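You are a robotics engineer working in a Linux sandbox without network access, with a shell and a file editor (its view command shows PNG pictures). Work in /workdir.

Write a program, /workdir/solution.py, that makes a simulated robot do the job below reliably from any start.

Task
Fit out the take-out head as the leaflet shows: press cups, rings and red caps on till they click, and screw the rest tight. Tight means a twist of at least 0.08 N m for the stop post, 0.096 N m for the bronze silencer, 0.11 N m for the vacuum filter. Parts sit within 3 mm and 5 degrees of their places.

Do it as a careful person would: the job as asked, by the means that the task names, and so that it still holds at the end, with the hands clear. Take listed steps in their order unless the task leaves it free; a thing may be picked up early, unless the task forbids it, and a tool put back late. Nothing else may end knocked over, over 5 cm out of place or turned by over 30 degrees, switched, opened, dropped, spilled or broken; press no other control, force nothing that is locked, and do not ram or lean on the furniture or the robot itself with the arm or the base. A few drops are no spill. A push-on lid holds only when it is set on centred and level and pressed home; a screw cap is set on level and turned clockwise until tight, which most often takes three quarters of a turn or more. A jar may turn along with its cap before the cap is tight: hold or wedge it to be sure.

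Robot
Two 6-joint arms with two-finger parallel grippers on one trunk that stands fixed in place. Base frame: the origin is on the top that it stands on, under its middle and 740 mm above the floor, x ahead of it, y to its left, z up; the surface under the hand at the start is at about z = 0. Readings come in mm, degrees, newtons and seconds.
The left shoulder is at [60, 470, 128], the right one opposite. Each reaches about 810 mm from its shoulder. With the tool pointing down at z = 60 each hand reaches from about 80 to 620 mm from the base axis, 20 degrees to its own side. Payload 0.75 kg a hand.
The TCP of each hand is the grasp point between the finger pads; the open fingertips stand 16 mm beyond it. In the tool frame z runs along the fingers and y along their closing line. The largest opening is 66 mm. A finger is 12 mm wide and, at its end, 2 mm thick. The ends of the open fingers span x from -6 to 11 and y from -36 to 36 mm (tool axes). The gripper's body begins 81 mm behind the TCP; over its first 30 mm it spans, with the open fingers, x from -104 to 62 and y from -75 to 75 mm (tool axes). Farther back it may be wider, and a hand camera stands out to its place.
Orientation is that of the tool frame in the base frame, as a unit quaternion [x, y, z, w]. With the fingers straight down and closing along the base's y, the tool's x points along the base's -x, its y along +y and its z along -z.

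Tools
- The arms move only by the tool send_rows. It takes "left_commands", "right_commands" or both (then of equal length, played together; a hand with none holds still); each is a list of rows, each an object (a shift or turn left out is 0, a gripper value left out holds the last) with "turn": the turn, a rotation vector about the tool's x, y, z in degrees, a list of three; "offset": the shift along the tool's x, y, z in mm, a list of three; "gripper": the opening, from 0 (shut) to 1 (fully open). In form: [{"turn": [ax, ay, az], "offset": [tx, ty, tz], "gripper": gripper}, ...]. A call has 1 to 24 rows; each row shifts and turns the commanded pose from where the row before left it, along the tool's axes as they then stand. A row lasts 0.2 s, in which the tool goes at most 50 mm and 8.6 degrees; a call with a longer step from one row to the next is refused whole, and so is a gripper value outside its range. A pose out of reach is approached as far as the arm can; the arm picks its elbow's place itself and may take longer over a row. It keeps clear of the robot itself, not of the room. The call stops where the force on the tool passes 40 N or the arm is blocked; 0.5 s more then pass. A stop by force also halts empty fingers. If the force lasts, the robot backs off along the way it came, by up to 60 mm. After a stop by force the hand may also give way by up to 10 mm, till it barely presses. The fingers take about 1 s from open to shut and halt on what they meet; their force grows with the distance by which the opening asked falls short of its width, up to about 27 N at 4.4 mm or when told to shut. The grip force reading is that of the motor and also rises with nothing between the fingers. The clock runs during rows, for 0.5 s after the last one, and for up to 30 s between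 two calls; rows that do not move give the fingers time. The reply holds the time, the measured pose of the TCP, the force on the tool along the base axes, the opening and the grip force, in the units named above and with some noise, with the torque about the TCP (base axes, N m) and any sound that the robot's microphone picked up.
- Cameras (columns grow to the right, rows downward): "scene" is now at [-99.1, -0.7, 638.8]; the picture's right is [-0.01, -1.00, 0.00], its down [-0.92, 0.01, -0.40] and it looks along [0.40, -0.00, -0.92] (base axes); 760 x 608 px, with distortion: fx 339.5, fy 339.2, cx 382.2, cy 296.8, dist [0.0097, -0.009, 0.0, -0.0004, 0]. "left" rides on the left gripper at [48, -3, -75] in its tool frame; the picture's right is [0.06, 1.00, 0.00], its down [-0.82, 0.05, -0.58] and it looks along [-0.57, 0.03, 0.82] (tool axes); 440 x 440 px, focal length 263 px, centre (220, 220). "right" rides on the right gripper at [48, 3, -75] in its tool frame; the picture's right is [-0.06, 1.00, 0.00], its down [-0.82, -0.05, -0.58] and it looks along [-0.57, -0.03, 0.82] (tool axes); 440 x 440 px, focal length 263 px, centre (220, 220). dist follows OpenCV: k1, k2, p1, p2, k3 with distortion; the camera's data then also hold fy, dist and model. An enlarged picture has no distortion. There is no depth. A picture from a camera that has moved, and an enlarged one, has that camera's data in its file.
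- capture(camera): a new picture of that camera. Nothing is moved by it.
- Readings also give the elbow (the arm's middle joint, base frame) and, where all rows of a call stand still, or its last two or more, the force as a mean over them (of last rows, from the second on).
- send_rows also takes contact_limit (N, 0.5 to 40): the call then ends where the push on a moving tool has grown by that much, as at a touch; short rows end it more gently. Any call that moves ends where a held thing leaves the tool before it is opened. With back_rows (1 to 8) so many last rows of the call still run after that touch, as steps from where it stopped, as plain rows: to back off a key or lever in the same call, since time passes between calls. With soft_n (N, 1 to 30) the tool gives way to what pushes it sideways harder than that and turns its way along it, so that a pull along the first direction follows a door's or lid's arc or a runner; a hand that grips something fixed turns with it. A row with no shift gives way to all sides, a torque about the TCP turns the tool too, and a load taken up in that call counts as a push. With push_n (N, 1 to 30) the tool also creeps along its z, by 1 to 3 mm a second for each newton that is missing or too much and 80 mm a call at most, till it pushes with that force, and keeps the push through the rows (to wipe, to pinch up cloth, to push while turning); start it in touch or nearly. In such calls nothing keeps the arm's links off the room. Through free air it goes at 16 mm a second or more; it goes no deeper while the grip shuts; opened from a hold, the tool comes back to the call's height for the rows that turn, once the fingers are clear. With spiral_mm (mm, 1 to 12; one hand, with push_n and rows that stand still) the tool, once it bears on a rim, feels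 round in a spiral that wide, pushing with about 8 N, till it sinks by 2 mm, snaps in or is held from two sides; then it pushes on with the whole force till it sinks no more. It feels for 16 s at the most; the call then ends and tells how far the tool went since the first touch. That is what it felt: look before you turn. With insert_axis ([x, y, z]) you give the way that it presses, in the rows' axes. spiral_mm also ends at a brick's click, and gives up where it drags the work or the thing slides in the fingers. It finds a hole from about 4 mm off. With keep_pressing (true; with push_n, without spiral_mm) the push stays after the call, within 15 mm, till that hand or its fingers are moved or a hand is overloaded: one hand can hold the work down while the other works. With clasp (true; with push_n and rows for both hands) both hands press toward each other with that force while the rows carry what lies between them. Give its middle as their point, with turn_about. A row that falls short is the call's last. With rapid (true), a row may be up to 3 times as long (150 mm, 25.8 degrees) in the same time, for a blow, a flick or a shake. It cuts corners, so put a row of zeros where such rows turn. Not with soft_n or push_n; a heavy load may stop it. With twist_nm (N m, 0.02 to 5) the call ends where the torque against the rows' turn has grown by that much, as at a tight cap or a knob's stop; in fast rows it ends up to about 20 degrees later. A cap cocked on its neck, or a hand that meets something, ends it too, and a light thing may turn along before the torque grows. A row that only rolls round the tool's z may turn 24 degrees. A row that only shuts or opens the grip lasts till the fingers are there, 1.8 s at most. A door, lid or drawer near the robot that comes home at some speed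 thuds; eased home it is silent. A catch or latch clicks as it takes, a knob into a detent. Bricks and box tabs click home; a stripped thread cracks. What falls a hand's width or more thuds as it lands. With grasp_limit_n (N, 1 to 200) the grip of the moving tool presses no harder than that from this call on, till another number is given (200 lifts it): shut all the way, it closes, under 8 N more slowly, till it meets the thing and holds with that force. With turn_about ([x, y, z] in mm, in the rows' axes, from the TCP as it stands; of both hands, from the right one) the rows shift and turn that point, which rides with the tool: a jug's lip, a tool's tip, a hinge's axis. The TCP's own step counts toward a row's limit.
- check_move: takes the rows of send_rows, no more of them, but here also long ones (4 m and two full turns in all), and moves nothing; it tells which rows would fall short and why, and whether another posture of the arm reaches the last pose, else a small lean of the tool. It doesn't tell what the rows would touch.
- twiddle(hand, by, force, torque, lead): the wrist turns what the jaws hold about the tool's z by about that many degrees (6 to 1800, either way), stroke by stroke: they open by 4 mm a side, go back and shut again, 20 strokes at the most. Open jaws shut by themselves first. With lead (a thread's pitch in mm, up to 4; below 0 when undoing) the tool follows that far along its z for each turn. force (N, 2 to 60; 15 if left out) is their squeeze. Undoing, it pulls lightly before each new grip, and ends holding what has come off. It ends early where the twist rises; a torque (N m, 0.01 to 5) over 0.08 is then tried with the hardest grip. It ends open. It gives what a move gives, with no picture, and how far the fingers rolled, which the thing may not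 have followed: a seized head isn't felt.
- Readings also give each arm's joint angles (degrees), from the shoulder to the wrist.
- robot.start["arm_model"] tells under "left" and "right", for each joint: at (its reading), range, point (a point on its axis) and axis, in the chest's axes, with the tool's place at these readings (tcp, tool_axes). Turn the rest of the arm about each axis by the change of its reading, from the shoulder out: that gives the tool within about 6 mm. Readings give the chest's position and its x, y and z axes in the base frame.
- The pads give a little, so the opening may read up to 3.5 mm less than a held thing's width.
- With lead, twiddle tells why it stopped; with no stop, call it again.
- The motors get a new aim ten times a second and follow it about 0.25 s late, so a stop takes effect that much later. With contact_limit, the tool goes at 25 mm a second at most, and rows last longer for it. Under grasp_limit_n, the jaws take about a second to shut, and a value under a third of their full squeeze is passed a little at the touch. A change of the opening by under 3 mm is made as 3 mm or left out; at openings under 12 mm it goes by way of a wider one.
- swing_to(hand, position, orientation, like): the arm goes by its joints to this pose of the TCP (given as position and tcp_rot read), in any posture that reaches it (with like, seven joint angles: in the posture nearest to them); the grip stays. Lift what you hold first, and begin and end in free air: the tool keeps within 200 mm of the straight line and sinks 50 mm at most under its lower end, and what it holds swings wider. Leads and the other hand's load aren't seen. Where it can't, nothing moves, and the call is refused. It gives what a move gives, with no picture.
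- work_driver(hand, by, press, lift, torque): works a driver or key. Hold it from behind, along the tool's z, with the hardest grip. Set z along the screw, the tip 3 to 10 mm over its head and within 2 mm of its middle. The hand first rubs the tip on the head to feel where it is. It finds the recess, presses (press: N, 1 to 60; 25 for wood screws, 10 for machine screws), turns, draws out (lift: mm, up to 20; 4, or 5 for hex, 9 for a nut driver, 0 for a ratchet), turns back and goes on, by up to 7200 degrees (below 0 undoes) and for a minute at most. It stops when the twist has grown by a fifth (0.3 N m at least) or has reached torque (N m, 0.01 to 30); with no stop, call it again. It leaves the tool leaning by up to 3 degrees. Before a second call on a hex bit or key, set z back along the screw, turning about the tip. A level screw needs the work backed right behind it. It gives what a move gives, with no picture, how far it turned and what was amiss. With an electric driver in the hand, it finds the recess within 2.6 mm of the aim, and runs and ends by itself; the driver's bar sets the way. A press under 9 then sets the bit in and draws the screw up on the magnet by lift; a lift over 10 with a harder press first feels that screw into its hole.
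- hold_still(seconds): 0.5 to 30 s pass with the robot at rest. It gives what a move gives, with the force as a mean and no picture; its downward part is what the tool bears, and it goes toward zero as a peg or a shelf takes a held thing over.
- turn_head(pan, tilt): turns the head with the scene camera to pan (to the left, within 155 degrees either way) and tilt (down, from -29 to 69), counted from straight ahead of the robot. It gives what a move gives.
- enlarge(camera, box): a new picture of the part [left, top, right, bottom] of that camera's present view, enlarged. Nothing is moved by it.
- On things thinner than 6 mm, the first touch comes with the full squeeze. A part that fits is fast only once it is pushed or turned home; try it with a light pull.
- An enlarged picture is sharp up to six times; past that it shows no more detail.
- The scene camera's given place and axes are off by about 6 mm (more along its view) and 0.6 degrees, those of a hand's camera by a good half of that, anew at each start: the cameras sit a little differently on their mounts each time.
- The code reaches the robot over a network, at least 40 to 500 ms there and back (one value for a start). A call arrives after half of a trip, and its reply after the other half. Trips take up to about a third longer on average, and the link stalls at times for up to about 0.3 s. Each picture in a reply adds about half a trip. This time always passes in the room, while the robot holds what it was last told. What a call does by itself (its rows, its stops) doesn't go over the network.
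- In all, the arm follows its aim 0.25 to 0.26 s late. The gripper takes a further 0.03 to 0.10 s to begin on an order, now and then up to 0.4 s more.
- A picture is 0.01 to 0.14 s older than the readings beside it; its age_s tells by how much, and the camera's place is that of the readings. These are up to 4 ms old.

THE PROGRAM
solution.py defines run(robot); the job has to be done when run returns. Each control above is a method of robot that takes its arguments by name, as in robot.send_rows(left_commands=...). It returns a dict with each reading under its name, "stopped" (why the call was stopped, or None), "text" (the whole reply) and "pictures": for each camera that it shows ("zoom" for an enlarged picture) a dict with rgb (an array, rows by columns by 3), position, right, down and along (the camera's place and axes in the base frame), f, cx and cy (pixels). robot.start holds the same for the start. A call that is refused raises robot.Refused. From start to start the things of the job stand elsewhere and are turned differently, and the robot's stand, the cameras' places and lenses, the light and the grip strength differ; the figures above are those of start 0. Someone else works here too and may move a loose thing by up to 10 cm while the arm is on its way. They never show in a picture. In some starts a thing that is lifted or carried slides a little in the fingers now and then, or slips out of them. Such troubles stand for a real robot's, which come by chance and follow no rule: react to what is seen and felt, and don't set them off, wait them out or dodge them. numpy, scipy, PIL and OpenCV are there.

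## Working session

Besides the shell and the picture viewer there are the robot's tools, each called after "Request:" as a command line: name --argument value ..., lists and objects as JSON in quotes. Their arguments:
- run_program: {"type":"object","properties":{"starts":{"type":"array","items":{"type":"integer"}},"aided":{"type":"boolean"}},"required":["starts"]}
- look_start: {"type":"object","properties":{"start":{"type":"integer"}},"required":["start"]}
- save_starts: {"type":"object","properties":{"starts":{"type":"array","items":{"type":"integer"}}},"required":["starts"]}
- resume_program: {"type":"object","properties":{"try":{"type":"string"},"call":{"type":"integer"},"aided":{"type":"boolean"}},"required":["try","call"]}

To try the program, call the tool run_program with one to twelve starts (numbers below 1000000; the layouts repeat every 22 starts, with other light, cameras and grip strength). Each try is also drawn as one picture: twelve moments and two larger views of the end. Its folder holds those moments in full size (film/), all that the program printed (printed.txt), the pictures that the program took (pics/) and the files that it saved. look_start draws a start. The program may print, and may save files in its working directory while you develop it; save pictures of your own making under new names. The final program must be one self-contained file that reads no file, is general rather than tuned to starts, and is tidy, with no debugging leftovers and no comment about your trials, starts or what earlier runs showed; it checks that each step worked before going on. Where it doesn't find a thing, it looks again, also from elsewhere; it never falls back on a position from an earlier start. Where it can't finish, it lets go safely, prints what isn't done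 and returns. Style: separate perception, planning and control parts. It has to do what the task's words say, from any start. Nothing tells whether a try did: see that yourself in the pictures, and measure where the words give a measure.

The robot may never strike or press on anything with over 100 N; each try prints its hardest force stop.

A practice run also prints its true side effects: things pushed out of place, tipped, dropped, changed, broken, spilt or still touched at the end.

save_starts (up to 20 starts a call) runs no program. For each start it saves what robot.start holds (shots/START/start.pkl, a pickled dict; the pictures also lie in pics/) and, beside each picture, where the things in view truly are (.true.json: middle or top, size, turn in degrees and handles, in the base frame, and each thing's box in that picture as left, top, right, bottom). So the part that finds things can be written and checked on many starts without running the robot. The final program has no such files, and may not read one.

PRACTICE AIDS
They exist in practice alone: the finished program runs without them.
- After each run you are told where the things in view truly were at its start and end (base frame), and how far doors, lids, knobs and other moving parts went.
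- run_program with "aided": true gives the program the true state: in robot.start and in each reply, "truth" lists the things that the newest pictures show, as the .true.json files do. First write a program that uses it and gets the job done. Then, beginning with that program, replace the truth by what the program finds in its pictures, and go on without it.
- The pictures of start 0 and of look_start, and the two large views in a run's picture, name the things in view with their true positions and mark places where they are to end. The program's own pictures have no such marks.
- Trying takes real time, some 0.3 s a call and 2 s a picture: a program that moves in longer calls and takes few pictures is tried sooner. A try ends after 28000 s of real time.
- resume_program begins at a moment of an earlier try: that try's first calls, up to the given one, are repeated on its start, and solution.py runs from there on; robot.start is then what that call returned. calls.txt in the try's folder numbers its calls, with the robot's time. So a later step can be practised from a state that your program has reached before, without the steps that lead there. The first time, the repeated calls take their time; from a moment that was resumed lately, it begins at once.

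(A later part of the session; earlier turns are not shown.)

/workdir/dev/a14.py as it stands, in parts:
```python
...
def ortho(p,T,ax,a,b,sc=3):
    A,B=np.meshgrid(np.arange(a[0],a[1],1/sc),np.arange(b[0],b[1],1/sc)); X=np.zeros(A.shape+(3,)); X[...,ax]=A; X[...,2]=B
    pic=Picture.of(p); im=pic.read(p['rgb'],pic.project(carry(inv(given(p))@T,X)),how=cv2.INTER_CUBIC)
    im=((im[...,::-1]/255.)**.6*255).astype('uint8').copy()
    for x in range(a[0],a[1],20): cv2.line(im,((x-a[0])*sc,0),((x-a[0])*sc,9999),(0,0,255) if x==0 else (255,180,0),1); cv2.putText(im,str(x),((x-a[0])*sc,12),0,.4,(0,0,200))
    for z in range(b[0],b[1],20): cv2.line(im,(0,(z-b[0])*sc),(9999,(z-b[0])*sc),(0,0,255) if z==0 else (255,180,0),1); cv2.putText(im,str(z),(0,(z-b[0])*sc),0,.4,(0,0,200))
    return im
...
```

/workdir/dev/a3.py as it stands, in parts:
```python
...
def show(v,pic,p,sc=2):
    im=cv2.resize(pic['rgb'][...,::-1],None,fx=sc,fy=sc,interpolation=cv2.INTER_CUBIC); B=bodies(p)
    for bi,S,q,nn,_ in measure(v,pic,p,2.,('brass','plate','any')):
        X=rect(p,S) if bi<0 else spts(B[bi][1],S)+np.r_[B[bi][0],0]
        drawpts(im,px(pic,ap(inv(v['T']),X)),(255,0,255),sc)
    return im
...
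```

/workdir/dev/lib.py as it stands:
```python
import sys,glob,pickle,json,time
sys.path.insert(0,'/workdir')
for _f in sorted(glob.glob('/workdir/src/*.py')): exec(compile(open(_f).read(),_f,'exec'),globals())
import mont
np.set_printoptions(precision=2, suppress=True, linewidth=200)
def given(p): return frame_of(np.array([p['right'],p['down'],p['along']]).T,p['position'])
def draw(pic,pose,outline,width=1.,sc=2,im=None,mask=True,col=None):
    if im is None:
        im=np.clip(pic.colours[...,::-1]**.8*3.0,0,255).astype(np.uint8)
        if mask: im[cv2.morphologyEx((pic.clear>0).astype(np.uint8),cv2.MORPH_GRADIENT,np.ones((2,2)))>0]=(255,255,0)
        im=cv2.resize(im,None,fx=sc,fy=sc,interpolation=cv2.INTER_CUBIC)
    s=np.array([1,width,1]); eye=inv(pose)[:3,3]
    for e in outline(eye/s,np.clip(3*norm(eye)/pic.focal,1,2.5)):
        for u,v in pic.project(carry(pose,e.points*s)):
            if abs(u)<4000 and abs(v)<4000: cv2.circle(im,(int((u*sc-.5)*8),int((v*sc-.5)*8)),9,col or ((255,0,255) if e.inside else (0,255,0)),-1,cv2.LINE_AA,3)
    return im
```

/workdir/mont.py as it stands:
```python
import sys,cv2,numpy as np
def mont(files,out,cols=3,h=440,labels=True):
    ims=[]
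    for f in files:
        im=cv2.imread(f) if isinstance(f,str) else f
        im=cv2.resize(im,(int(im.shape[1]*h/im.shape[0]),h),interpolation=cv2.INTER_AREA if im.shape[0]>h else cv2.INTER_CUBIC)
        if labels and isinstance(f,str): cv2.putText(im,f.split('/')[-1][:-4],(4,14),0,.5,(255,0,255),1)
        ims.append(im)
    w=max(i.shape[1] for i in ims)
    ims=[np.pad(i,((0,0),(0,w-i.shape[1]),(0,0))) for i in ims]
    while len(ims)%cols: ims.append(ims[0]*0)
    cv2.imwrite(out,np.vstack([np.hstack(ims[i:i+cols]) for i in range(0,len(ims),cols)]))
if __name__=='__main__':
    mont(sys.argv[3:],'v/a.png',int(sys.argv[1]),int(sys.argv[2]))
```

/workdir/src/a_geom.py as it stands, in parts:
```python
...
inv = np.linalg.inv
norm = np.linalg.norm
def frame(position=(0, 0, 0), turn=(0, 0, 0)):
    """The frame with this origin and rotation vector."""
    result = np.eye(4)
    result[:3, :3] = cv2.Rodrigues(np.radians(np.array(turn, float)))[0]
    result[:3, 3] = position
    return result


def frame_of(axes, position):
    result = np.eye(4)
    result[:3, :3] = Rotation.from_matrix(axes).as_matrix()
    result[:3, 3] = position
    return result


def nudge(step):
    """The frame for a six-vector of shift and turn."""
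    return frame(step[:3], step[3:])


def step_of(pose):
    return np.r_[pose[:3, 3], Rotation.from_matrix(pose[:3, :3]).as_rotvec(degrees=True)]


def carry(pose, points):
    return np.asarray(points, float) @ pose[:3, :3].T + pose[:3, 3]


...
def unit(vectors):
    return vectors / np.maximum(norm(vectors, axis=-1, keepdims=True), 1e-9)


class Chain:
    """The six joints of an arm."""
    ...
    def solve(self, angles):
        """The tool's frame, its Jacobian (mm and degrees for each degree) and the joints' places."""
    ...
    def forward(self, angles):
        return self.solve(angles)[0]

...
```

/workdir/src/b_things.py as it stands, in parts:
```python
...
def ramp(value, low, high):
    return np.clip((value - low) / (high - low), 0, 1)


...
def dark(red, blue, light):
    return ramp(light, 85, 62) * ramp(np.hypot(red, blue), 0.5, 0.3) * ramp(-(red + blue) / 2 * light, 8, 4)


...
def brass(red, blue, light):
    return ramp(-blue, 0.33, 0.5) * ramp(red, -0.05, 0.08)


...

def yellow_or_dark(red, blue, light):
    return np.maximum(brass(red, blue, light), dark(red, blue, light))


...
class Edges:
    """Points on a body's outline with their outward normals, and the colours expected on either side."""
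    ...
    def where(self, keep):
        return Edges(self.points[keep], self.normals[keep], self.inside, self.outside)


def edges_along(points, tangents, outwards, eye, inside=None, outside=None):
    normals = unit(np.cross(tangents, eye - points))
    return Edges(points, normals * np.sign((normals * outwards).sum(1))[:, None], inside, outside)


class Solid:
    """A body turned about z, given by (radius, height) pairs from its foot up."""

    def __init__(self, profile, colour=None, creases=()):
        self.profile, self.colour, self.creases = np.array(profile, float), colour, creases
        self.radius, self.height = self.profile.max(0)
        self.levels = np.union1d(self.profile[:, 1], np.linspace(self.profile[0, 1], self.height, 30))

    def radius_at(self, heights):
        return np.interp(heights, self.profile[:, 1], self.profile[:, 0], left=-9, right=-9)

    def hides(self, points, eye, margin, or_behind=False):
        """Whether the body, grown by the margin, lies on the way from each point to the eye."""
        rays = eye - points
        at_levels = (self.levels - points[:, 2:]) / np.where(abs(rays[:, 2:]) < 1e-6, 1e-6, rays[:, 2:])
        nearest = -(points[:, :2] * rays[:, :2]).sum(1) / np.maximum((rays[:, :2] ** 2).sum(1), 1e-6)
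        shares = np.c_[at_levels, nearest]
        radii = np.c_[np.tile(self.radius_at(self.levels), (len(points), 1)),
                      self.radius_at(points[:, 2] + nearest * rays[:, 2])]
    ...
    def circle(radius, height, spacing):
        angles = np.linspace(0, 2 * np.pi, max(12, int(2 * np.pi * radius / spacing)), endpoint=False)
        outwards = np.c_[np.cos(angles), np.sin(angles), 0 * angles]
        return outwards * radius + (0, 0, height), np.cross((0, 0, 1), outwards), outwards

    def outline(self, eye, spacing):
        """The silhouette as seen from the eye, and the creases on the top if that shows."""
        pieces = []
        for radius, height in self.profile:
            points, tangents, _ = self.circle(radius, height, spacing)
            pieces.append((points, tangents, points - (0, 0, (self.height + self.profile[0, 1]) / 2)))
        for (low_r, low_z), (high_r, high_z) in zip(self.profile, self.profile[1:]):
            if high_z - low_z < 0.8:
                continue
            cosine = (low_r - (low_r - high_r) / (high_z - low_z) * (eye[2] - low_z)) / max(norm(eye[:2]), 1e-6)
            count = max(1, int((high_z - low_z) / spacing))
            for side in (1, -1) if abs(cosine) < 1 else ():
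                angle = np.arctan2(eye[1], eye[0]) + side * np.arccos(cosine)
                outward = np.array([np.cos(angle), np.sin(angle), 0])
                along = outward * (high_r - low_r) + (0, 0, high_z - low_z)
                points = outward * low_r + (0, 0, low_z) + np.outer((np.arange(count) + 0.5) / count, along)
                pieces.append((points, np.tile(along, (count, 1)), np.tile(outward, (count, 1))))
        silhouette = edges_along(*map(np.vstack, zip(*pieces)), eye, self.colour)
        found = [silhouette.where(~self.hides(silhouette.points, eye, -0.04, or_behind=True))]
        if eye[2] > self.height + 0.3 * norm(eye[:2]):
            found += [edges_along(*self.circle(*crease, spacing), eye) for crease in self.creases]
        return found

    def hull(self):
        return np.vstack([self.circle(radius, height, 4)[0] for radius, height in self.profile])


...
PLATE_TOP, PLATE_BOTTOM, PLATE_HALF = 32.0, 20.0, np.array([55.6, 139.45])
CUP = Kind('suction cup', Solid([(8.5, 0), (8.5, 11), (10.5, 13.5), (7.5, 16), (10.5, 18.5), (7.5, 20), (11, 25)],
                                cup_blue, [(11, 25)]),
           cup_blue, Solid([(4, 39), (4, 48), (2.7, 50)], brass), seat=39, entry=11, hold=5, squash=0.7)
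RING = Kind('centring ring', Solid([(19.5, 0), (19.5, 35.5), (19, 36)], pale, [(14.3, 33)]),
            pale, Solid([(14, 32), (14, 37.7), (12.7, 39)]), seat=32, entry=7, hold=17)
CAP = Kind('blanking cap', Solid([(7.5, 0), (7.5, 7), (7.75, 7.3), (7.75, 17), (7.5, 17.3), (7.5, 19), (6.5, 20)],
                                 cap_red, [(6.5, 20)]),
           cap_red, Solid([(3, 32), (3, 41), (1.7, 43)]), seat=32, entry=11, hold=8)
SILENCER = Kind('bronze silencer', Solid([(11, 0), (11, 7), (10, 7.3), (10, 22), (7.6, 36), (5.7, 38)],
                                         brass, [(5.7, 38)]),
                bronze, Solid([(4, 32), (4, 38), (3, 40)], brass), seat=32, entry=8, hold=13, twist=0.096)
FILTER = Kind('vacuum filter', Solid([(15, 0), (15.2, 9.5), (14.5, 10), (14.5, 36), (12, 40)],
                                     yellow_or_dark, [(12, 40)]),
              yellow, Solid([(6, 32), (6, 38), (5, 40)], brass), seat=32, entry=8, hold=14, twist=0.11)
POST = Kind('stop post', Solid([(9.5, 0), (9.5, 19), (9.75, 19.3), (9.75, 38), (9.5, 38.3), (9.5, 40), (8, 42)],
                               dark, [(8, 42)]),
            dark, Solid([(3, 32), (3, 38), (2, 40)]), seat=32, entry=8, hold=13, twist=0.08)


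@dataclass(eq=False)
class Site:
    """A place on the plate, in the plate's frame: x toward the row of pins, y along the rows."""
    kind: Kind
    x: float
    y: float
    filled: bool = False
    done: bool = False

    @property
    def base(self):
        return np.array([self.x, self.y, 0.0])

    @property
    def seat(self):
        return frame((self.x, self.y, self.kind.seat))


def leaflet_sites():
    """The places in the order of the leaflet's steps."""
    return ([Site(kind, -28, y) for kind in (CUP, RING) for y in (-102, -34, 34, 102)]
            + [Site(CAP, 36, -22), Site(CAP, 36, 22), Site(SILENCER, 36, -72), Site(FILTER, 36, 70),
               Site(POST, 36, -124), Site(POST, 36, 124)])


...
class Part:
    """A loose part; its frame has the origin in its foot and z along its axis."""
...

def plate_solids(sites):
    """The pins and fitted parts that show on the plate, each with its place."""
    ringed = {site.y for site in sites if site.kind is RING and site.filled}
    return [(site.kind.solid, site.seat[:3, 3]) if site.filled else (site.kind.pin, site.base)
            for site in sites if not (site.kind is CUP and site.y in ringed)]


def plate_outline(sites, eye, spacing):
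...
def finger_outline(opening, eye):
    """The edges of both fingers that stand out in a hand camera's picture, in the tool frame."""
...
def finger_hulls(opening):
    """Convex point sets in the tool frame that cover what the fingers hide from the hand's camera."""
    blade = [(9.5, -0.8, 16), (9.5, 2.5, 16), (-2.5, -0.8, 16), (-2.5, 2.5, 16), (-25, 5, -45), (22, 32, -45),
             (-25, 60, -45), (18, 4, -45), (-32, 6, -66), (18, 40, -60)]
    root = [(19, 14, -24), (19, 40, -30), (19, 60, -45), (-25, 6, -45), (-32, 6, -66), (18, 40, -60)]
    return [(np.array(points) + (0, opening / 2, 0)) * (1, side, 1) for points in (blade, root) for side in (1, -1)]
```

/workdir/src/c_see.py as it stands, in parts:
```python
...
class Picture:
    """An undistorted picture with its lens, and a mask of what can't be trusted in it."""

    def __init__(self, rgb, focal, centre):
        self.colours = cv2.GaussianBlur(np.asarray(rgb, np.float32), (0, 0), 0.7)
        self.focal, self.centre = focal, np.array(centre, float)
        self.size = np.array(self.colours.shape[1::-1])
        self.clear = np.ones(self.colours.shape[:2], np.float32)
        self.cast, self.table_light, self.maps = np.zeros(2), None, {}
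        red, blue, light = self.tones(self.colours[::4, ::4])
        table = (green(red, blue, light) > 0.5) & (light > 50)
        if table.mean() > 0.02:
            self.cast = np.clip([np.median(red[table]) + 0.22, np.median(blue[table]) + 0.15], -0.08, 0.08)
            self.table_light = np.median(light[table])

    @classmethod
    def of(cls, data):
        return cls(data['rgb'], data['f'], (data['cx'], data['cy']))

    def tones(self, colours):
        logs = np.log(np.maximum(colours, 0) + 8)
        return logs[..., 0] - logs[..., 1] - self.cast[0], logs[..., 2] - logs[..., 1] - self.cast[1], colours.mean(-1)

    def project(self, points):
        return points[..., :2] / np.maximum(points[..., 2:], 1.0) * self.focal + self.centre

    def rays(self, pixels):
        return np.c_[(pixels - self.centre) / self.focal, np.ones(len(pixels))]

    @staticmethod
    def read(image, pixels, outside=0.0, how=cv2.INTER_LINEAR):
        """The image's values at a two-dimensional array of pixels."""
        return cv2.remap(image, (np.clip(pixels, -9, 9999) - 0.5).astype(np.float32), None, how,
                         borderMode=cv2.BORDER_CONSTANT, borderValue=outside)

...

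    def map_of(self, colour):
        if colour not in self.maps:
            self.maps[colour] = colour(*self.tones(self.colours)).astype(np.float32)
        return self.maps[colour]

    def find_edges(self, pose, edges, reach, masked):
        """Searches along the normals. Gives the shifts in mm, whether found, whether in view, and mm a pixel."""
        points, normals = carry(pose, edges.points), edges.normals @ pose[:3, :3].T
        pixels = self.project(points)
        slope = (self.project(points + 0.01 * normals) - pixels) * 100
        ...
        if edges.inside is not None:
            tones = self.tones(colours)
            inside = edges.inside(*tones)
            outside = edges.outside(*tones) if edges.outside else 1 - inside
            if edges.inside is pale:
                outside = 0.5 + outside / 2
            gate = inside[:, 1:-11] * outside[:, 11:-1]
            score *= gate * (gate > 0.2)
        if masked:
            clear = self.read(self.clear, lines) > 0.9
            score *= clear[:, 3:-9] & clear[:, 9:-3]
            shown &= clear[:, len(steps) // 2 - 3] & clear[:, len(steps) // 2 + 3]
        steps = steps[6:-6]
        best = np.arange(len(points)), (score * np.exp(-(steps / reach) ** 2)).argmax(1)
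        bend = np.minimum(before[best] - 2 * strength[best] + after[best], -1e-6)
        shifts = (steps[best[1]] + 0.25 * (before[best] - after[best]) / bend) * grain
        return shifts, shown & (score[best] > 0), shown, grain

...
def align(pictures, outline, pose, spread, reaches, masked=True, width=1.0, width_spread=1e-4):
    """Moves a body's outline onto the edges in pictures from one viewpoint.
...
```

View /workdir/v/a.png

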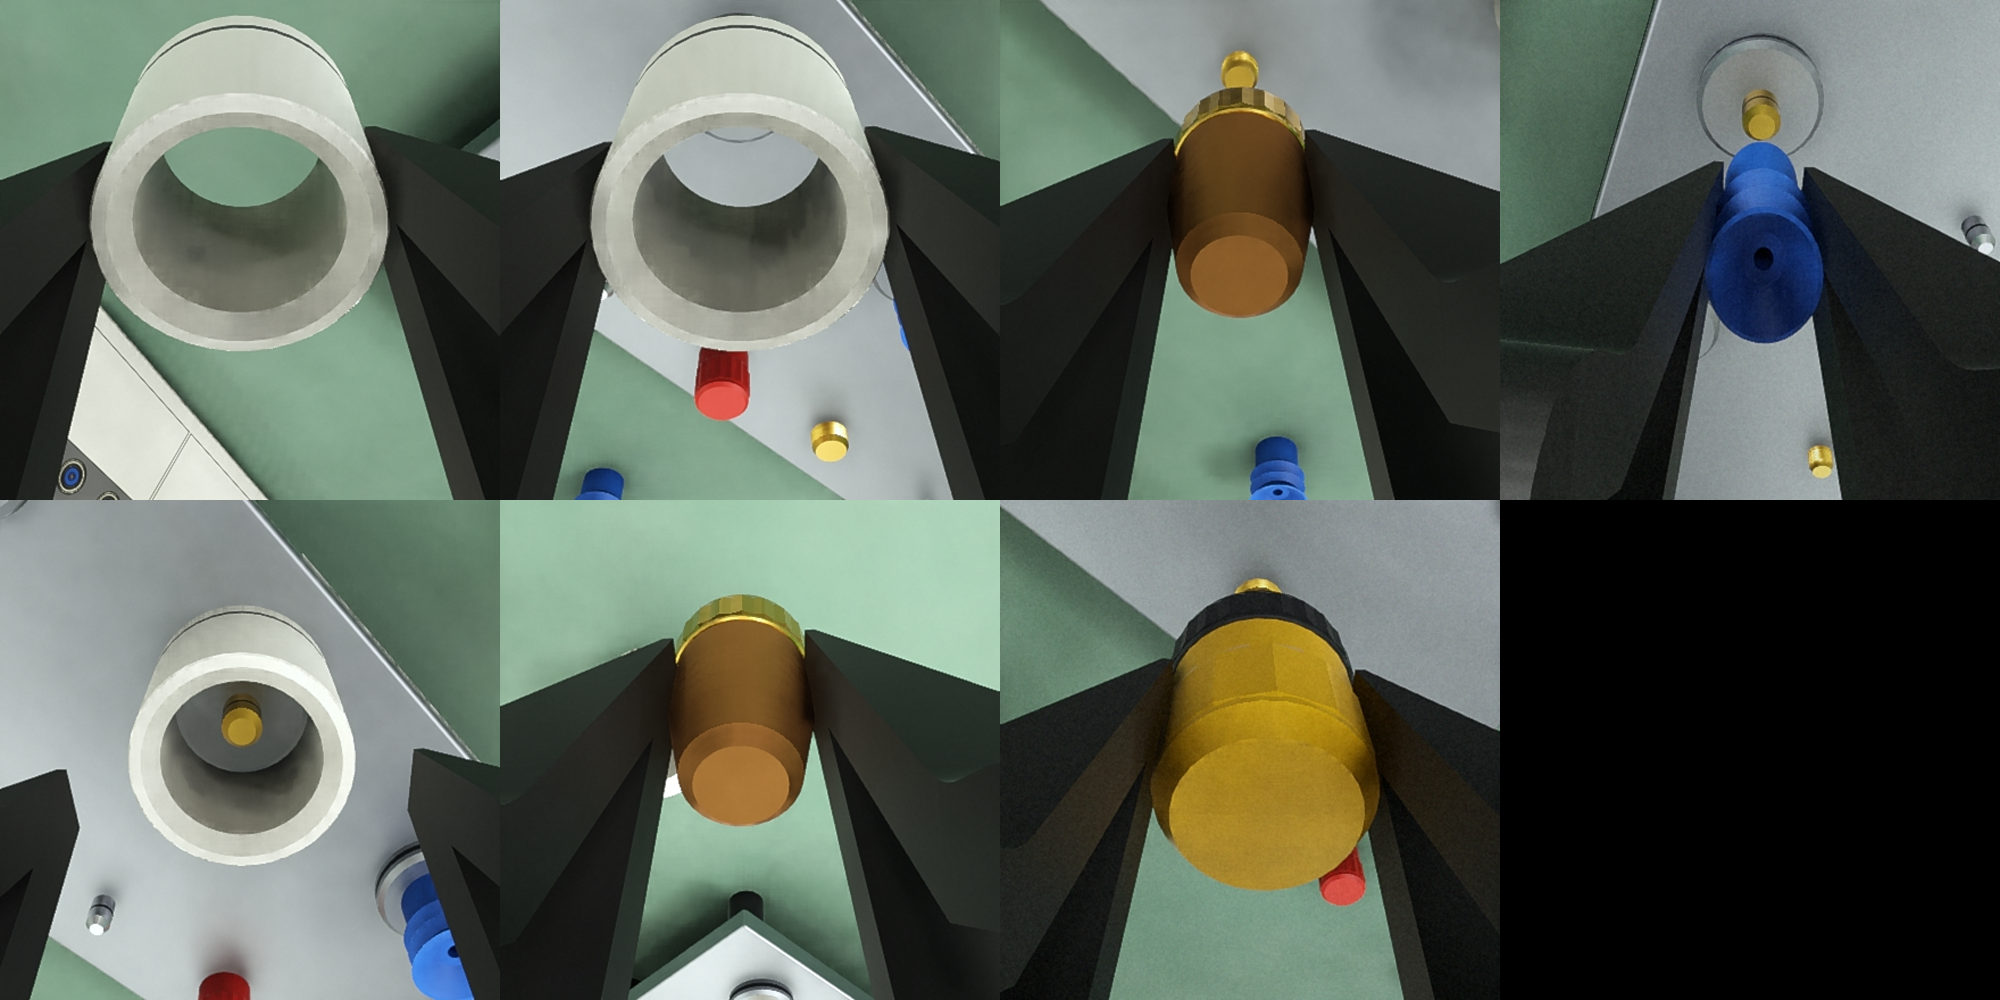

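```bash
cd /workdir; python - <<'EOF'
s=open('src/b_things.py').read()
s=s.replace('''def yellow_or_dark(red, blue, light):
    return np.maximum(brass(red, blue, light), dark(red, blue, light))
''','''def mirroring_brass(red, blue, light):
    return ramp(-blue, 0.35, 0.5) * ramp(red - blue, 0.25, 0.4)
''')
s=s.replace('''    """A body turned about z, given by (radius, height) pairs from its foot up."""

    def __init__(self, profile, colour=None, creases=()):
        self.profile, self.colour, self.creases = np.array(profile, float), colour, creases
''','''    """A body turned about z, given by (radius, height) pairs from its foot up.

    Creases are circles that show on it. The foot is a height and the colour below it, None if that is
    no use for finding it. The bore is the radius and height of a hole through it.
    """

    def __init__(self, profile, colour=None, creases=(), foot=(-1, None), bore=None):
        self.profile, self.colour = np.array(profile, float), colour
        self.creases, self.foot, self.bore = creases, foot, bore
''')
a=s.index("        silhouette = edges_along(*map"); b=s.index("    def hull(self)")
s=s[:a]+'''        edges = edges_along(*map(np.vstack, zip(*pieces)), eye, self.colour)
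        return edges.where(~self.hides(edges.points, eye, -0.04, or_behind=True))

    def outline(self, eye, spacing):
        """All edges that show from the eye's place."""
        silhouette = self.silhouette(eye, spacing)
        low = silhouette.points[:, 2] < self.foot[0]
        found = [silhouette.where(~low)]
        if self.foot[1]:
            found.append(Edges(silhouette.points[low], silhouette.normals[low], self.foot[1]))
        for crease in self.creases:
            edges = edges_along(*self.circle(*crease, spacing), eye)
            found.append(edges.where(~self.hides(edges.points, eye, -0.3)))
        if self.bore and abs(eye[2] - self.height / 2) > self.height + 0.6 * norm(eye[:2]):
            radius, top = self.bore
            mouth = top if eye[2] > 0 else 0
            for height in (0, top):
                edges = edges_along(*self.circle(radius, height, spacing), eye)
                crossing = edges.points + (eye - edges.points) * (mouth - height) / (eye[2] - height)
                found.append(edges.where(norm(crossing[:, :2], axis=1) < radius + 0.01))
        return found

'''+s[b:]
s=s.replace('''    def outline(self, eye, spacing):
        """The silhouette as seen from the eye, and the creases on the top if that shows."""
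''','''    def silhouette(self, eye, spacing):
''')
s=s.replace("pale, [(14.3, 33)]),","pale, foot=(7, None), bore=(14.3, 33)),")
s=s.replace("brass, [(5.7, 38)]),","brass, [(5.7, 38), (10, 7.2)], foot=(7.5, mirroring_brass)),")
s=s.replace("yellow_or_dark, [(12, 40)]),","brass, [(12, 40), (14.6, 10)], foot=(10.5, dark)),")
s=s.replace('''    kind: Kind
    pose: np.ndarray

''','''    kind: Kind
    pose: np.ndarray
    quality: float = 1.0

    @property
    def middle(self):
        return carry(self.pose, (0, 0, self.kind.solid.height / 2))

    @property
    def upright(self):
        return self.pose[2, 2] > 0.9

''')
s=s.replace('''def plate_solids(sites):''','''LEAFLET_HALF, LEAFLET_TOP, LEAFLET_DEPTH = 210, np.array([142, 0, 265]), 193
POLE_FOOT, POLE_BLOCK, POLE_RADIUS = (51, 68), (36, 112), 16
POLE_ENDS = np.array([(0, 0, 105), (-110, 0, 600.0)])


def box_points(xs, ys, zs):
    return np.stack(np.meshgrid(xs, ys, zs), -1).reshape(-1, 3).astype(float)


def plate_solids(sites):''')
s+='''

def plate_marks(sites, inset):
    """Points of the plate and of the table round it, with the colour that each should show and a weight."""
    def rim(grown, height):
        x, y = PLATE_HALF + grown
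        return np.vstack([box_points((-x, x), np.linspace(-y, y, 12), height),
                          box_points(np.linspace(-x, x, 6), (-y, y), height)])

    marks = [(rim(-inset, PLATE_TOP), grey, 1), (rim(inset, PLATE_TOP - 5), green, 1)]
    coloured = [(solid, place) for solid, place in plate_solids(sites) if solid.colour not in (None, pale)]
    return marks + [(solid.circle(0.6 * solid.radius, solid.height - 3, 9)[0] + place, solid.colour, 1 / len(coloured))
                    for solid, place in coloured]


def leaflet_marks():
    """The same for the leaflet, whose frame lies in the middle of its front edge with x pointing behind it."""
    up, ends = unit(LEAFLET_TOP), np.array([-LEAFLET_HALF, LEAFLET_HALF])
    edge, slope = box_points(0, np.linspace(*ends, 24), 0), np.outer(np.linspace(15, 280, 8), up)

    def sides(share):
        return np.vstack([slope + (0, end * share, 0) for end in ends])

    return [(edge + 8 * up, pale, 2), (edge - (10, 0, 0), green, 2), (sides(0.96), pale, 1), (sides(1.05), green, 1)]
'''
open('src/b_things.py','w').write(s)

s=open('src/c_see.py').read()
s=s.replace('''    def map_of(self, colour):
        if colour not in self.maps:
            self.maps[colour] = colour(*self.tones(self.colours)).astype(np.float32)
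        return self.maps[colour]
''','''    def map_of(self, colour):
        if colour not in self.maps:
            self.maps[colour] = colour(*self.tones(self.colours)).astype(np.float32)
        return self.maps[colour] * self.clear

    def shows(self, point, margin):
        pixel = self.project(point)
        return (pixel > margin).all() and (pixel < self.size - margin).all()
''')
s=s.replace("        if masked:\n            clear","        if masked or edges.inside is dark:\n            clear")
s=s.replace("self.cast, self.table_light, self.maps = np.zeros(2), None, {}","self.cast, self.maps = np.zeros(2), {}").replace("            self.table_light = np.median(light[table])\n","")
s=s.replace('''    @classmethod
    def of(cls, data):
        return cls(data['rgb'], data['f'], (data['cx'], data['cy']))

''','')
s=s.replace('''    def __init__(self, rgb, focal, centre):
        self.colours = cv2.GaussianBlur(np.asarray(rgb, np.float32), (0, 0), 0.7)
        self.focal, self.centre = focal, np.array(centre, float)
''','''    def __init__(self, data):
        self.colours = cv2.GaussianBlur(np.asarray(data['rgb'], np.float32), (0, 0), 0.7)
        self.focal, self.centre = data['f'], np.array([data['cx'], data['cy']])
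''')
s=s.replace('''    def rays(self, pixels):
        return np.c_[(pixels - self.centre) / self.focal, np.ones(len(pixels))]

''','')
s+='''

def spread_of(*deviations):
    return np.diag(np.square(deviations))


def about(span, step):
    return np.arange(-(span // step), span // step + 1) * step


def scan(picture, pose, marks, shifts, turns=((0, 0, 0),)):
    """Scores a body's marks for each shift and turn of its pose. Gives the scores and these steps."""
    maps = {colour: picture.map_of(colour) for _, colour, _ in marks}
    moved = (shifts @ pose[:3, :3].T).astype(np.float32)[:, None]
    scores, steps = [], []
    for turn in turns:
        turned = pose @ frame(turn=turn)
        scores.append(sum(
            weight * picture.read(maps[colour], picture.project(carry(turned, points).astype(np.float32) + moved)).mean(1)
            for points, colour, weight in marks))
        steps.append(np.c_[shifts, np.tile(turn, (len(shifts), 1))])
    return np.concatenate(scores) / sum(max(weight, 0) for _, _, weight in marks), np.vstack(steps)


def best_pose(picture, pose, marks, shifts, turns=((0, 0, 0),)):
    scores, steps = scan(picture, pose, marks, shifts, turns)
    return scores.max(), pose @ nudge(steps[scores.argmax()])


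def silhouette_marks(kind, pose, margin):
    """Marks just inside and just outside a part that has this pose in the camera's frame."""
    marks = []
    for edges in kind.solid.outline(inv(pose)[:3, 3], 2.5):
        if edges.inside and len(edges.points):
            marks += [(edges.points - margin * edges.normals, edges.inside, len(edges.points)),
                      (edges.points + margin * edges.normals, edges.inside, -len(edges.points))]
    return marks


def resting_poses(solid):
    """The ways in which a part can rest round the origin: on its foot, on its head or on its side."""
    middle = frame((0, 0, -solid.height / 2))
    lying = [frame((0, 0, solid.radius), (0, 0, yaw)) @ frame(turn=(0, -90, 0)) @ middle for yaw in range(0, 360, 20)]
    return [np.eye(4), frame((0, 0, solid.height), (0, 180, 0))] + lying


def fit_resting(pictures, camera, kind, pose):
    """Fits a part that rests near this pose. Gives None if it isn't there."""
    standing = abs(pose[2, 2]) > 0.7
    spread = spread_of(5, 5, 1, 0.3, 0.3, 0.01) if standing else spread_of(1, 5, 5, 10, 3, 0.01)
    fit = align(pictures, kind.solid.outline, inv(camera) @ pose, spread, (4, 2.5, 1.5, 1, 0.7))
    if fit.support < 0.55 or fit.length < 1.2 * (kind.solid.radius + kind.solid.height):
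        return None
    return Part(kind, camera @ fit.pose, fit.support)


def part_near(pictures, camera, kind, place):
    """The part of this kind that rests near the place, or None."""
    picture = [p for p in pictures if p is pictures[0] or p.shows(carry(inv(camera), place), 40)][-1]
    margin = max(1.2, norm(camera[:3, 3] - place) / picture.focal * 1.6)
    shifts, guesses = box_points(about(14, 2), about(14, 2), 0), []
    for rest in resting_poses(kind.solid):
        pose = inv(camera) @ frame(place) @ rest
        score, pose = best_pose(picture, pose, silhouette_marks(kind, pose, margin), shifts @ rest[:3, :3])
        guesses.append((score + (0.06 if rest[2, 2] > 0.9 else 0), camera @ pose))
        if guesses[0][0] > 0.92:
            break
    guesses.sort(key=lambda guess: -guess[0])
    parts = [fit_resting(pictures, camera, kind, pose) for score, pose in guesses[:4] if score > 0.4]
    return max(filter(None, parts), key=lambda part: part.quality + 0.08 * part.upright, default=None)


def parts_among(pictures, camera, kind, places):
    """The parts of this kind that rest at any of these places."""
    solid = kind.solid
    rough = [(solid.circle(0.8 * solid.radius, 0.6 * solid.height, 9)[0], kind.mark, 1),
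             (solid.circle(1.3 * np.hypot(solid.radius, solid.height / 2) + 5, solid.height / 2, 9)[0], kind.mark, -1)]
    scores, found = scan(pictures[0], inv(camera), rough, places)[0], []
    for _ in range(10):
        if scores.max() < 0.35:
            break
        place = places[scores.argmax()]
        scores[norm(places - place, axis=1) < 1.5 * solid.radius + 8] = 0
        found.append(part_near(pictures, camera, kind, place))
    return list(filter(None, found))


def without_doubles(parts):
    """Of parts that overlap, keeps the one that explains most."""
    kept = []
    for part in sorted(parts, key=lambda part: -part.quality ** 2 * part.kind.solid.radius ** 0.5):
        if all(norm((part.middle - other.middle)[:2]) > 0.9 * (part.kind.solid.radius + other.kind.solid.radius)
               for other in kept):
            kept.append(part)
    return kept
'''
open('src/c_see.py','w').write(s)
EOF
cat > src/d_eyes.py <<'EOF'


SIDES = ('left', 'right')


def camera_frame(data):
    return frame_of(np.array([data['right'], data['down'], data['along']]).T, data['position'])


@dataclass
class View:
    """Pictures from one viewpoint; for a hand's camera, with the arm's joint readings."""
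    camera: str
    pictures: list
    angles: np.ndarray = None

    def cover(self, points):
        for picture in self.pictures:
            picture.cover(points)


class Calibration:
    """Estimates the joints' offsets, the cameras' mounts and the plate's place from all fits together."""
    OFFSETS = {'left': slice(0, 6), 'right': slice(6, 12)}
    MOUNTS = {'left': slice(12, 18), 'right': slice(18, 24), 'scene': slice(24, 30)}
    PLATE = slice(30, 33)
    JITTER = spread_of(0.15, 0.15, 0.15, 0.05, 0.05, 0.05)

    def __init__(self, start):
        chest = frame_of(np.array(start['chest axes']).T, start['chest position'])
        self.chains = {side: Chain(start['arm_model'][side], chest) for side in SIDES}
        self.given = {name: camera_frame(start['pictures'][name]) for name in self.MOUNTS}
        for side in SIDES:
            self.given[side] = inv(self.chains[side].tool) @ self.given[side]
        self.state, self.prior_state, self.pending = np.zeros(33), np.zeros(33), []
        self.spread = self.prior_spread = spread_of(
            *[2.5] * 12, *[3, 3, 3, 0.35, 0.35, 0.35] * 2, 6, 6, 10, 0.6, 0.6, 0.6, 0, 0, 0)

    def offsets(self, side):
        return self.state[self.OFFSETS[side]]

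    def mount(self, name, state=None):
        return self.given[name] @ nudge((self.state if state is None else state)[self.MOUNTS[name]])

    def camera(self, view, state=None):
        state = self.state if state is None else state
        if view.camera == 'scene':
            return self.mount('scene', state)
        tool = self.chains[view.camera].forward(view.angles + state[self.OFFSETS[view.camera]])
        return tool @ self.mount(view.camera, state)

    def plate(self, state=None):
        x, y, yaw = (self.state if state is None else state)[self.PLATE]
        return frame((x, y, 0), (0, 0, yaw))

    def linearised(self, predict, pose, name):
        """The step from a pose to the predicted one, its Jacobian, and the spread that no state explains."""
        back = inv(pose)
        step = step_of(back @ predict(self.state))
        jacobian = np.array([step_of(back @ predict(self.state + change)) - step for change in np.eye(33) / 100]).T * 100
        by_camera = jacobian[:, self.MOUNTS[name]]
        return step, jacobian, by_camera @ self.JITTER @ by_camera.T

    def expect(self, predict, name):
        """The predicted pose of a body in a camera's frame, and its spread."""
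        pose = predict(self.state)
        _, jacobian, jitter = self.linearised(predict, pose, name)
        return pose, jacobian @ self.spread @ jacobian.T + 25 * jitter

    def add(self, predict, fit, name):
        self.pending.append((predict, fit, name))
        for _ in range(4):
            information = inv(self.prior_spread)
            pull = information @ (self.prior_state - self.state)
            for predict, fit, name in self.pending:
                step, jacobian, jitter = self.linearised(predict, fit.pose, name)
                softening = inv(np.eye(6) + fit.information @ jitter)
                information += jacobian.T @ softening @ fit.information @ jacobian
                pull += jacobian.T @ softening @ (fit.pull - fit.information @ step)
            change = np.linalg.solve(information, pull)
            self.state, self.spread = self.state + change, inv(information)
            if abs(change).max() < 0.1:
                break

    def loosen(self, plate_mm, side=None):
        """Closes the fits so far, and allows that the plate has slid and an arm has changed its posture."""
        noise = np.zeros(33)
        noise[self.PLATE] = plate_mm, plate_mm, plate_mm / 2
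        if side:
            noise[self.OFFSETS[side]] = 0.04
        self.spread = self.prior_spread = self.spread + spread_of(*noise)
        self.prior_state, self.pending = self.state.copy(), []

    def place_plate(self, pose):
        self.state[self.PLATE] = pose[0, 3], pose[1, 3], np.degrees(np.arctan2(pose[1, 0], pose[0, 0]))
        self.loosen(30)


class Mishap(Exception):
    """A step didn't work out."""


class Eyes:
    """Takes the pictures and keeps track of where everything is."""
    NEAR_HAND = [110, 90, 330, 310]

    def __init__(self, robot):
        self.robot, self.calibration = robot, Calibration(robot.start)
        self.sites, self.parts, self.leaflet = leaflet_sites(), [], None

    @property
    def plate(self):
        return self.calibration.plate()

    def shoot(self, camera, box=None):
        reply = self.robot.enlarge(camera=camera, box=box) if box else self.robot.capture(camera=camera)
        return next(iter(reply['pictures'].values()))

    def scene_view(self):
        """The whole table, and both halves of the area within reach enlarged."""
        whole = Picture(self.shoot('scene', [0, 0, *self.robot.start['pictures']['scene']['rgb'].shape[1::-1]]))
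        view, to_camera = View('scene', [whole]), inv(self.calibration.mount('scene'))
        for side in (1, -1):
            corners = whole.project(carry(to_camera, box_points((-70, 470), (-50 * side, 500 * side), 0)))
            box = np.clip([corners.min(0), corners.max(0)], 0, whole.size)
            view.pictures.append(Picture(self.shoot('scene', box.astype(int).ravel().tolist())))
        return view

    def hand_view(self, arm, wide=True, close=True):
        """Pictures of an arm's camera with the fingers masked."""
        shots = [self.shoot(arm.side, box) for box, wanted in ((None, wide), (self.NEAR_HAND, close)) if wanted]
        arm.note_tool(camera_frame(shots[-1]) @ inv(self.calibration.given[arm.side]))
        view = View(arm.side, [Picture(shot) for shot in shots], arm.angles)
        for hull in finger_hulls(arm.opening):
            view.cover(carry(inv(self.calibration.mount(arm.side)), hull))
        return view

    def sight_fingers(self, view, opening):
        """Corrects the camera's mount by where the fingers show."""
        def predict(state):
            return inv(self.calibration.mount(view.camera, state))

        pictures = [Picture.unmasked(picture) for picture in view.pictures]
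        pose, spread = self.calibration.expect(predict, view.camera)
        fit = align(pictures, lambda eye, spacing: finger_outline(opening, eye), pose, spread, (8, 5, 3, 2, 1, 0.6))
        if fit.support > 0.6:
            self.calibration.add(predict, fit, view.camera)
        return fit.support > 0.6

    def sight_plate(self, view, lost=False):
        """Fits the plate and corrects the calibration by it. Tells whether that worked."""
        def predict(state):
            return inv(self.calibration.camera(view, state)) @ self.calibration.plate(state)

        def outline(eye, spacing):
            return plate_outline(self.sites, eye, spacing)

        pose, spread = self.calibration.expect(predict, view.camera)
        fit = None if lost else align(view.pictures, outline, pose, spread, (5, 3, 2, 1.2, 0.8))
        if lost or fit.support < 0.7:
            shifts = box_points(about(44, 4), about(44, 4), about(16, 8) if lost else 0)
            _, pose = best_pose(view.pictures[0], pose, plate_marks(self.sites, 5), shifts, box_points(0, 0, about(14, 2)))
            spread = spread + spread_of(8, 8, 0.5, 0.2, 0.2, 3)
            fit = align(view.pictures, outline, pose, spread, (12, 8, 5, 3, 2, 1.2, 0.8))
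        if fit.support < 0.55 or fit.length < 70:
            return False
        self.calibration.add(predict, fit, view.camera)
        return True

    def find_plate(self, view):
        picture, camera = view.pictures[0], self.calibration.camera(view)
        _, rough = best_pose(picture, inv(camera), plate_marks(self.sites, 9)[:2],
                             box_points(np.arange(60, 400, 8), about(240, 8), 0), box_points(0, 0, about(90, 4)))
        _, pose = best_pose(picture, rough, plate_marks(self.sites, 5), box_points(about(12, 2), about(12, 2), 0),
                            box_points(0, 0, np.r_[about(5, 1), about(5, 1) + 180]))
        self.calibration.place_plate(camera @ pose)
        if not self.sight_plate(view):
            raise Mishap('the plate is not to be seen')

    def find_leaflet(self, view):
        camera = self.calibration.camera(view)
        score, pose = best_pose(view.pictures[0], inv(camera), leaflet_marks(),
                                box_points(np.arange(200, 520, 6), about(400, 10), 0), box_points(0, 0, about(40, 2)))
        if score > 0.6:
            self.leaflet = camera @ pose

    def find_parts(self, view, places):
        """The loose parts that rest at any of these places, on the table or on the plate."""
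        camera, plate = self.calibration.camera(view), self.plate
        to_camera = inv(camera)
        fixtures = [carry(plate, solid.hull() + place) for solid, place in plate_solids(self.sites)]
        fixtures.append(np.vstack([Solid([(POLE_RADIUS, 0), (POLE_RADIUS, 1)]).hull() + end for end in POLE_ENDS]))
        for points in fixtures:
            if carry(to_camera, points)[:, 2].min() > 10:
                view.cover(carry(to_camera, points))
        free = norm(places[:, :2], axis=1) > POLE_FOOT[0] + 5
        for chain in self.calibration.chains.values():
            free &= norm(places[:, :2] - chain.shoulder[:2], axis=1) > 95
        if self.leaflet is not None:
            x, y, _ = carry(inv(self.leaflet), places).T
            free &= (x < -3) | (abs(y) > LEAFLET_HALF + x)
        on_plate = (abs(carry(inv(plate), places)[:, :2]) < PLATE_HALF).all(1)
        places = (places + np.outer(on_plate, (0, 0, PLATE_TOP)))[free]
        kinds = {site.kind for site in self.sites if not site.filled}
        found = [part for kind in KINDS if kind in kinds for part in parts_among(view.pictures, camera, kind, places)]
        return without_doubles(found)

    def survey(self):
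        """Finds everything anew with the scene camera."""
        view = self.scene_view()
        self.find_plate(view)
        self.find_leaflet(view)
        self.parts = self.find_parts(view, box_points(np.arange(-90, 600, 6), about(620, 6), 0))
EOF
python - <<'EOF'
s=open('/workdir/src/b_things.py').read()
s=s.replace('''entry=8, hold=13, twist=0.08)
''','''entry=8, hold=13, twist=0.08)
KINDS = (CUP, RING, CAP, SILENCER, FILTER, POST)
''')
open('/workdir/src/b_things.py','w').write(s)
s=open('/workdir/src/d_eyes.py').read()
s=s.replace('''        pictures = [Picture.unmasked(picture) for picture in view.pictures]
''','').replace("fit = align(pictures, lambda eye","fit = align(view.pictures, lambda eye")
s=s.replace('''    def hand_view(self, arm, wide=True, close=True):
        """Pictures of an arm's camera with the fingers masked."""
''','''    def hand_view(self, arm, wide=True, close=True, calibrate=False):
        """Pictures of an arm's camera with the fingers masked."""
''').replace('''        for hull in finger_hulls(arm.opening):''','''        if calibrate:
            self.sight_fingers(view, arm.opening)
        for hull in finger_hulls(arm.opening):''').replace("        return fit.support > 0.6\n","")
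s=s.replace("6, 6, 10, 0.6, 0.6, 0.6, 0, 0, 0)","6, 6, 10, 0.6, 0.6, 0.6, 30, 30, 15)")
open('/workdir/src/d_eyes.py','w').write(s)
EOF
sed -i 's/Picture.of(/Picture(/' dev/a12.py dev/a14.py
cat > dev/a12.py <<'EOF'
exec(open('/workdir/dev/lib.py').read())
CAL=dict(left=([0.71,0.24,0.54,-2.02,-0.99,-0.62],[-2.0,-3.39,-1.65,-0.08,0.46,0.35]),right=([-1.47,0.14,-0.15,1.59,1.90,-4.85],[1.4,1.69,-0.77,0.24,0.23,0.18]))
K=dict(cup=CUP,cap=CAP,ring=RING,silencer=SILENCER,filter=FILTER,post=POST)
C=Calibration(pickle.load(open('shots/2/start.pkl','rb')))
ims=[]; seen=set()
for run in ('014','015','016'):
  L=[e for e in pickle.load(open(f'/workdir/runs/{run}_start2/log.pkl','rb')) if e[0]=='pic']
  for e in L:
    _,side,tag,box,p,r,_=e
    if not (tag.startswith(('up ','over ')) and box) : continue
    k=K[tag.split()[1]]
    M=C.given[side]@nudge(np.array(CAL[side][1]))
    pic=Picture(p); w=r[side+'_grip_width']
    for h in finger_hulls(w): pic.cover(carry(inv(M),h))
    z=dict(cup=20,cap=24,ring=33,silencer=28.6,filter=28.6,post=28.5)[tag.split()[1]]; H=frame((0,0,z),(0,180,0))
    t=time.time(); S=np.diag([2,.5,1.5,1,4,.01])**2; f=align([pic],k.solid.outline,inv(M)@H,S,(3,2,1,.6,.6),False,k.squash if w<16 else .9 if k is CUP else 1,.1 if k is CUP else 1e-4)
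    print(tag,w,step_of(inv(H)@M@f.pose),'w %.2f sup %.2f len %.0f'%(f.width,f.support,f.length),np.sqrt(np.diag(inv(f.information+inv(S))))[:5],'%.2f'%(time.time()-t))
    if k in (RING,SILENCER,FILTER) and run!='015': ims.append(draw(pic,f.pose,k.solid.outline,f.width)[0:720,110:770]); seen.add(k)
mont.mont(ims,'/workdir/v/a.png',4,500)
EOF
python dev/a12.py
```

```text
up cup 17.0 [-1.07  0.82 -1.89  0.15 -0.34  0.  ] w 0.89 sup 0.85 len 82 [0.15 0.08 0.22 0.24 0.36] 0.01
over cup 12.2 [-0.9   0.71 -2.71 -0.56  1.25  0.  ] w 0.70 sup 0.77 len 76 [0.19 0.09 0.28 0.27 0.43] 0.01
up cap 14.0 [-1.33  0.76 -2.07 -0.23 -0.53 -0.  ] w 1.00 sup 0.97 len 83 [0.2  0.1  0.41 0.36 0.58] 0.01
over cap 14.0 [-1.41  0.75 -2.01 -0.2  -0.53 -0.  ] w 1.00 sup 0.91 len 78 [0.2  0.1  0.42 0.36 0.57] 0.01
up ring 37.5 [-1.42 -0.6   0.58  0.14 -0.99  0.  ] w 1.00 sup 1.00 len 137 [0.12 0.1  0.12 0.2  0.21] 0.01
over ring 37.5 [-1.41 -0.59  0.59  0.14 -1.06 -0.  ] w 1.00 sup 0.96 len 131 [0.12 0.1  0.12 0.21 0.21] 0.01
up silencer 19.7 [-1.24 -0.53  3.6   0.11 -2.08  0.  ] w 1.00 sup 0.71 len 91 [0.12 0.09 0.35 0.18 0.35] 0.01
over silencer 19.7 [-1.04 -0.77  3.35 -0.29 -2.14 -0.  ] w 1.00 sup 0.59 len 75 [0.15 0.1  0.38 0.21 0.39] 0.01
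up silencer 19.7 [-1.09 -0.53  3.86  0.04 -2.01  0.  ] w 1.00 sup 0.70 len 90 [0.12 0.08 0.35 0.18 0.35] 0.02
over silencer 19.7 [-0.87 -0.49  3.46  0.15 -1.76 -0.  ] w 1.00 sup 0.53 len 68 [0.14 0.1  0.4  0.21 0.41] 0.01
up post 17.6 [-0.5   0.69 -1.25 -0.26 -0.32 -0.  ] w 1.00 sup 0.89 len 42 [0.17 0.17 0.34 0.28 0.33] 0.01
over post 17.6 [-0.48  0.73 -1.23 -0.18 -0.36 -0.  ] w 1.00 sup 0.94 len 44 [0.16 0.15 0.33 0.25 0.32] 0.01
up silencer 19.7 [-0.23 -0.62  3.98 -0.18 -1.97 -0.  ] w 1.00 sup 0.80 len 105 [0.12 0.08 0.33 0.18 0.34] 0.01
over silencer 19.7 [-0.   -0.4   3.52  0.23 -1.69 -0.  ] w 1.00 sup 0.65 len 84 [0.14 0.1  0.39 0.21 0.4 ] 0.01
up filter 27.5 [ 0.05  0.79 -1.35 -0.14 -0.47 -0.  ] w 1.00 sup 0.60 len 87 [0.1  0.11 0.15 0.2  0.22] 0.02
over filter 27.5 [ 0.1   0.79 -1.33 -0.18 -0.44  0.  ] w 1.00 sup 0.67 len 97 [0.09 0.09 0.16 0.17 0.22] 0.02
```

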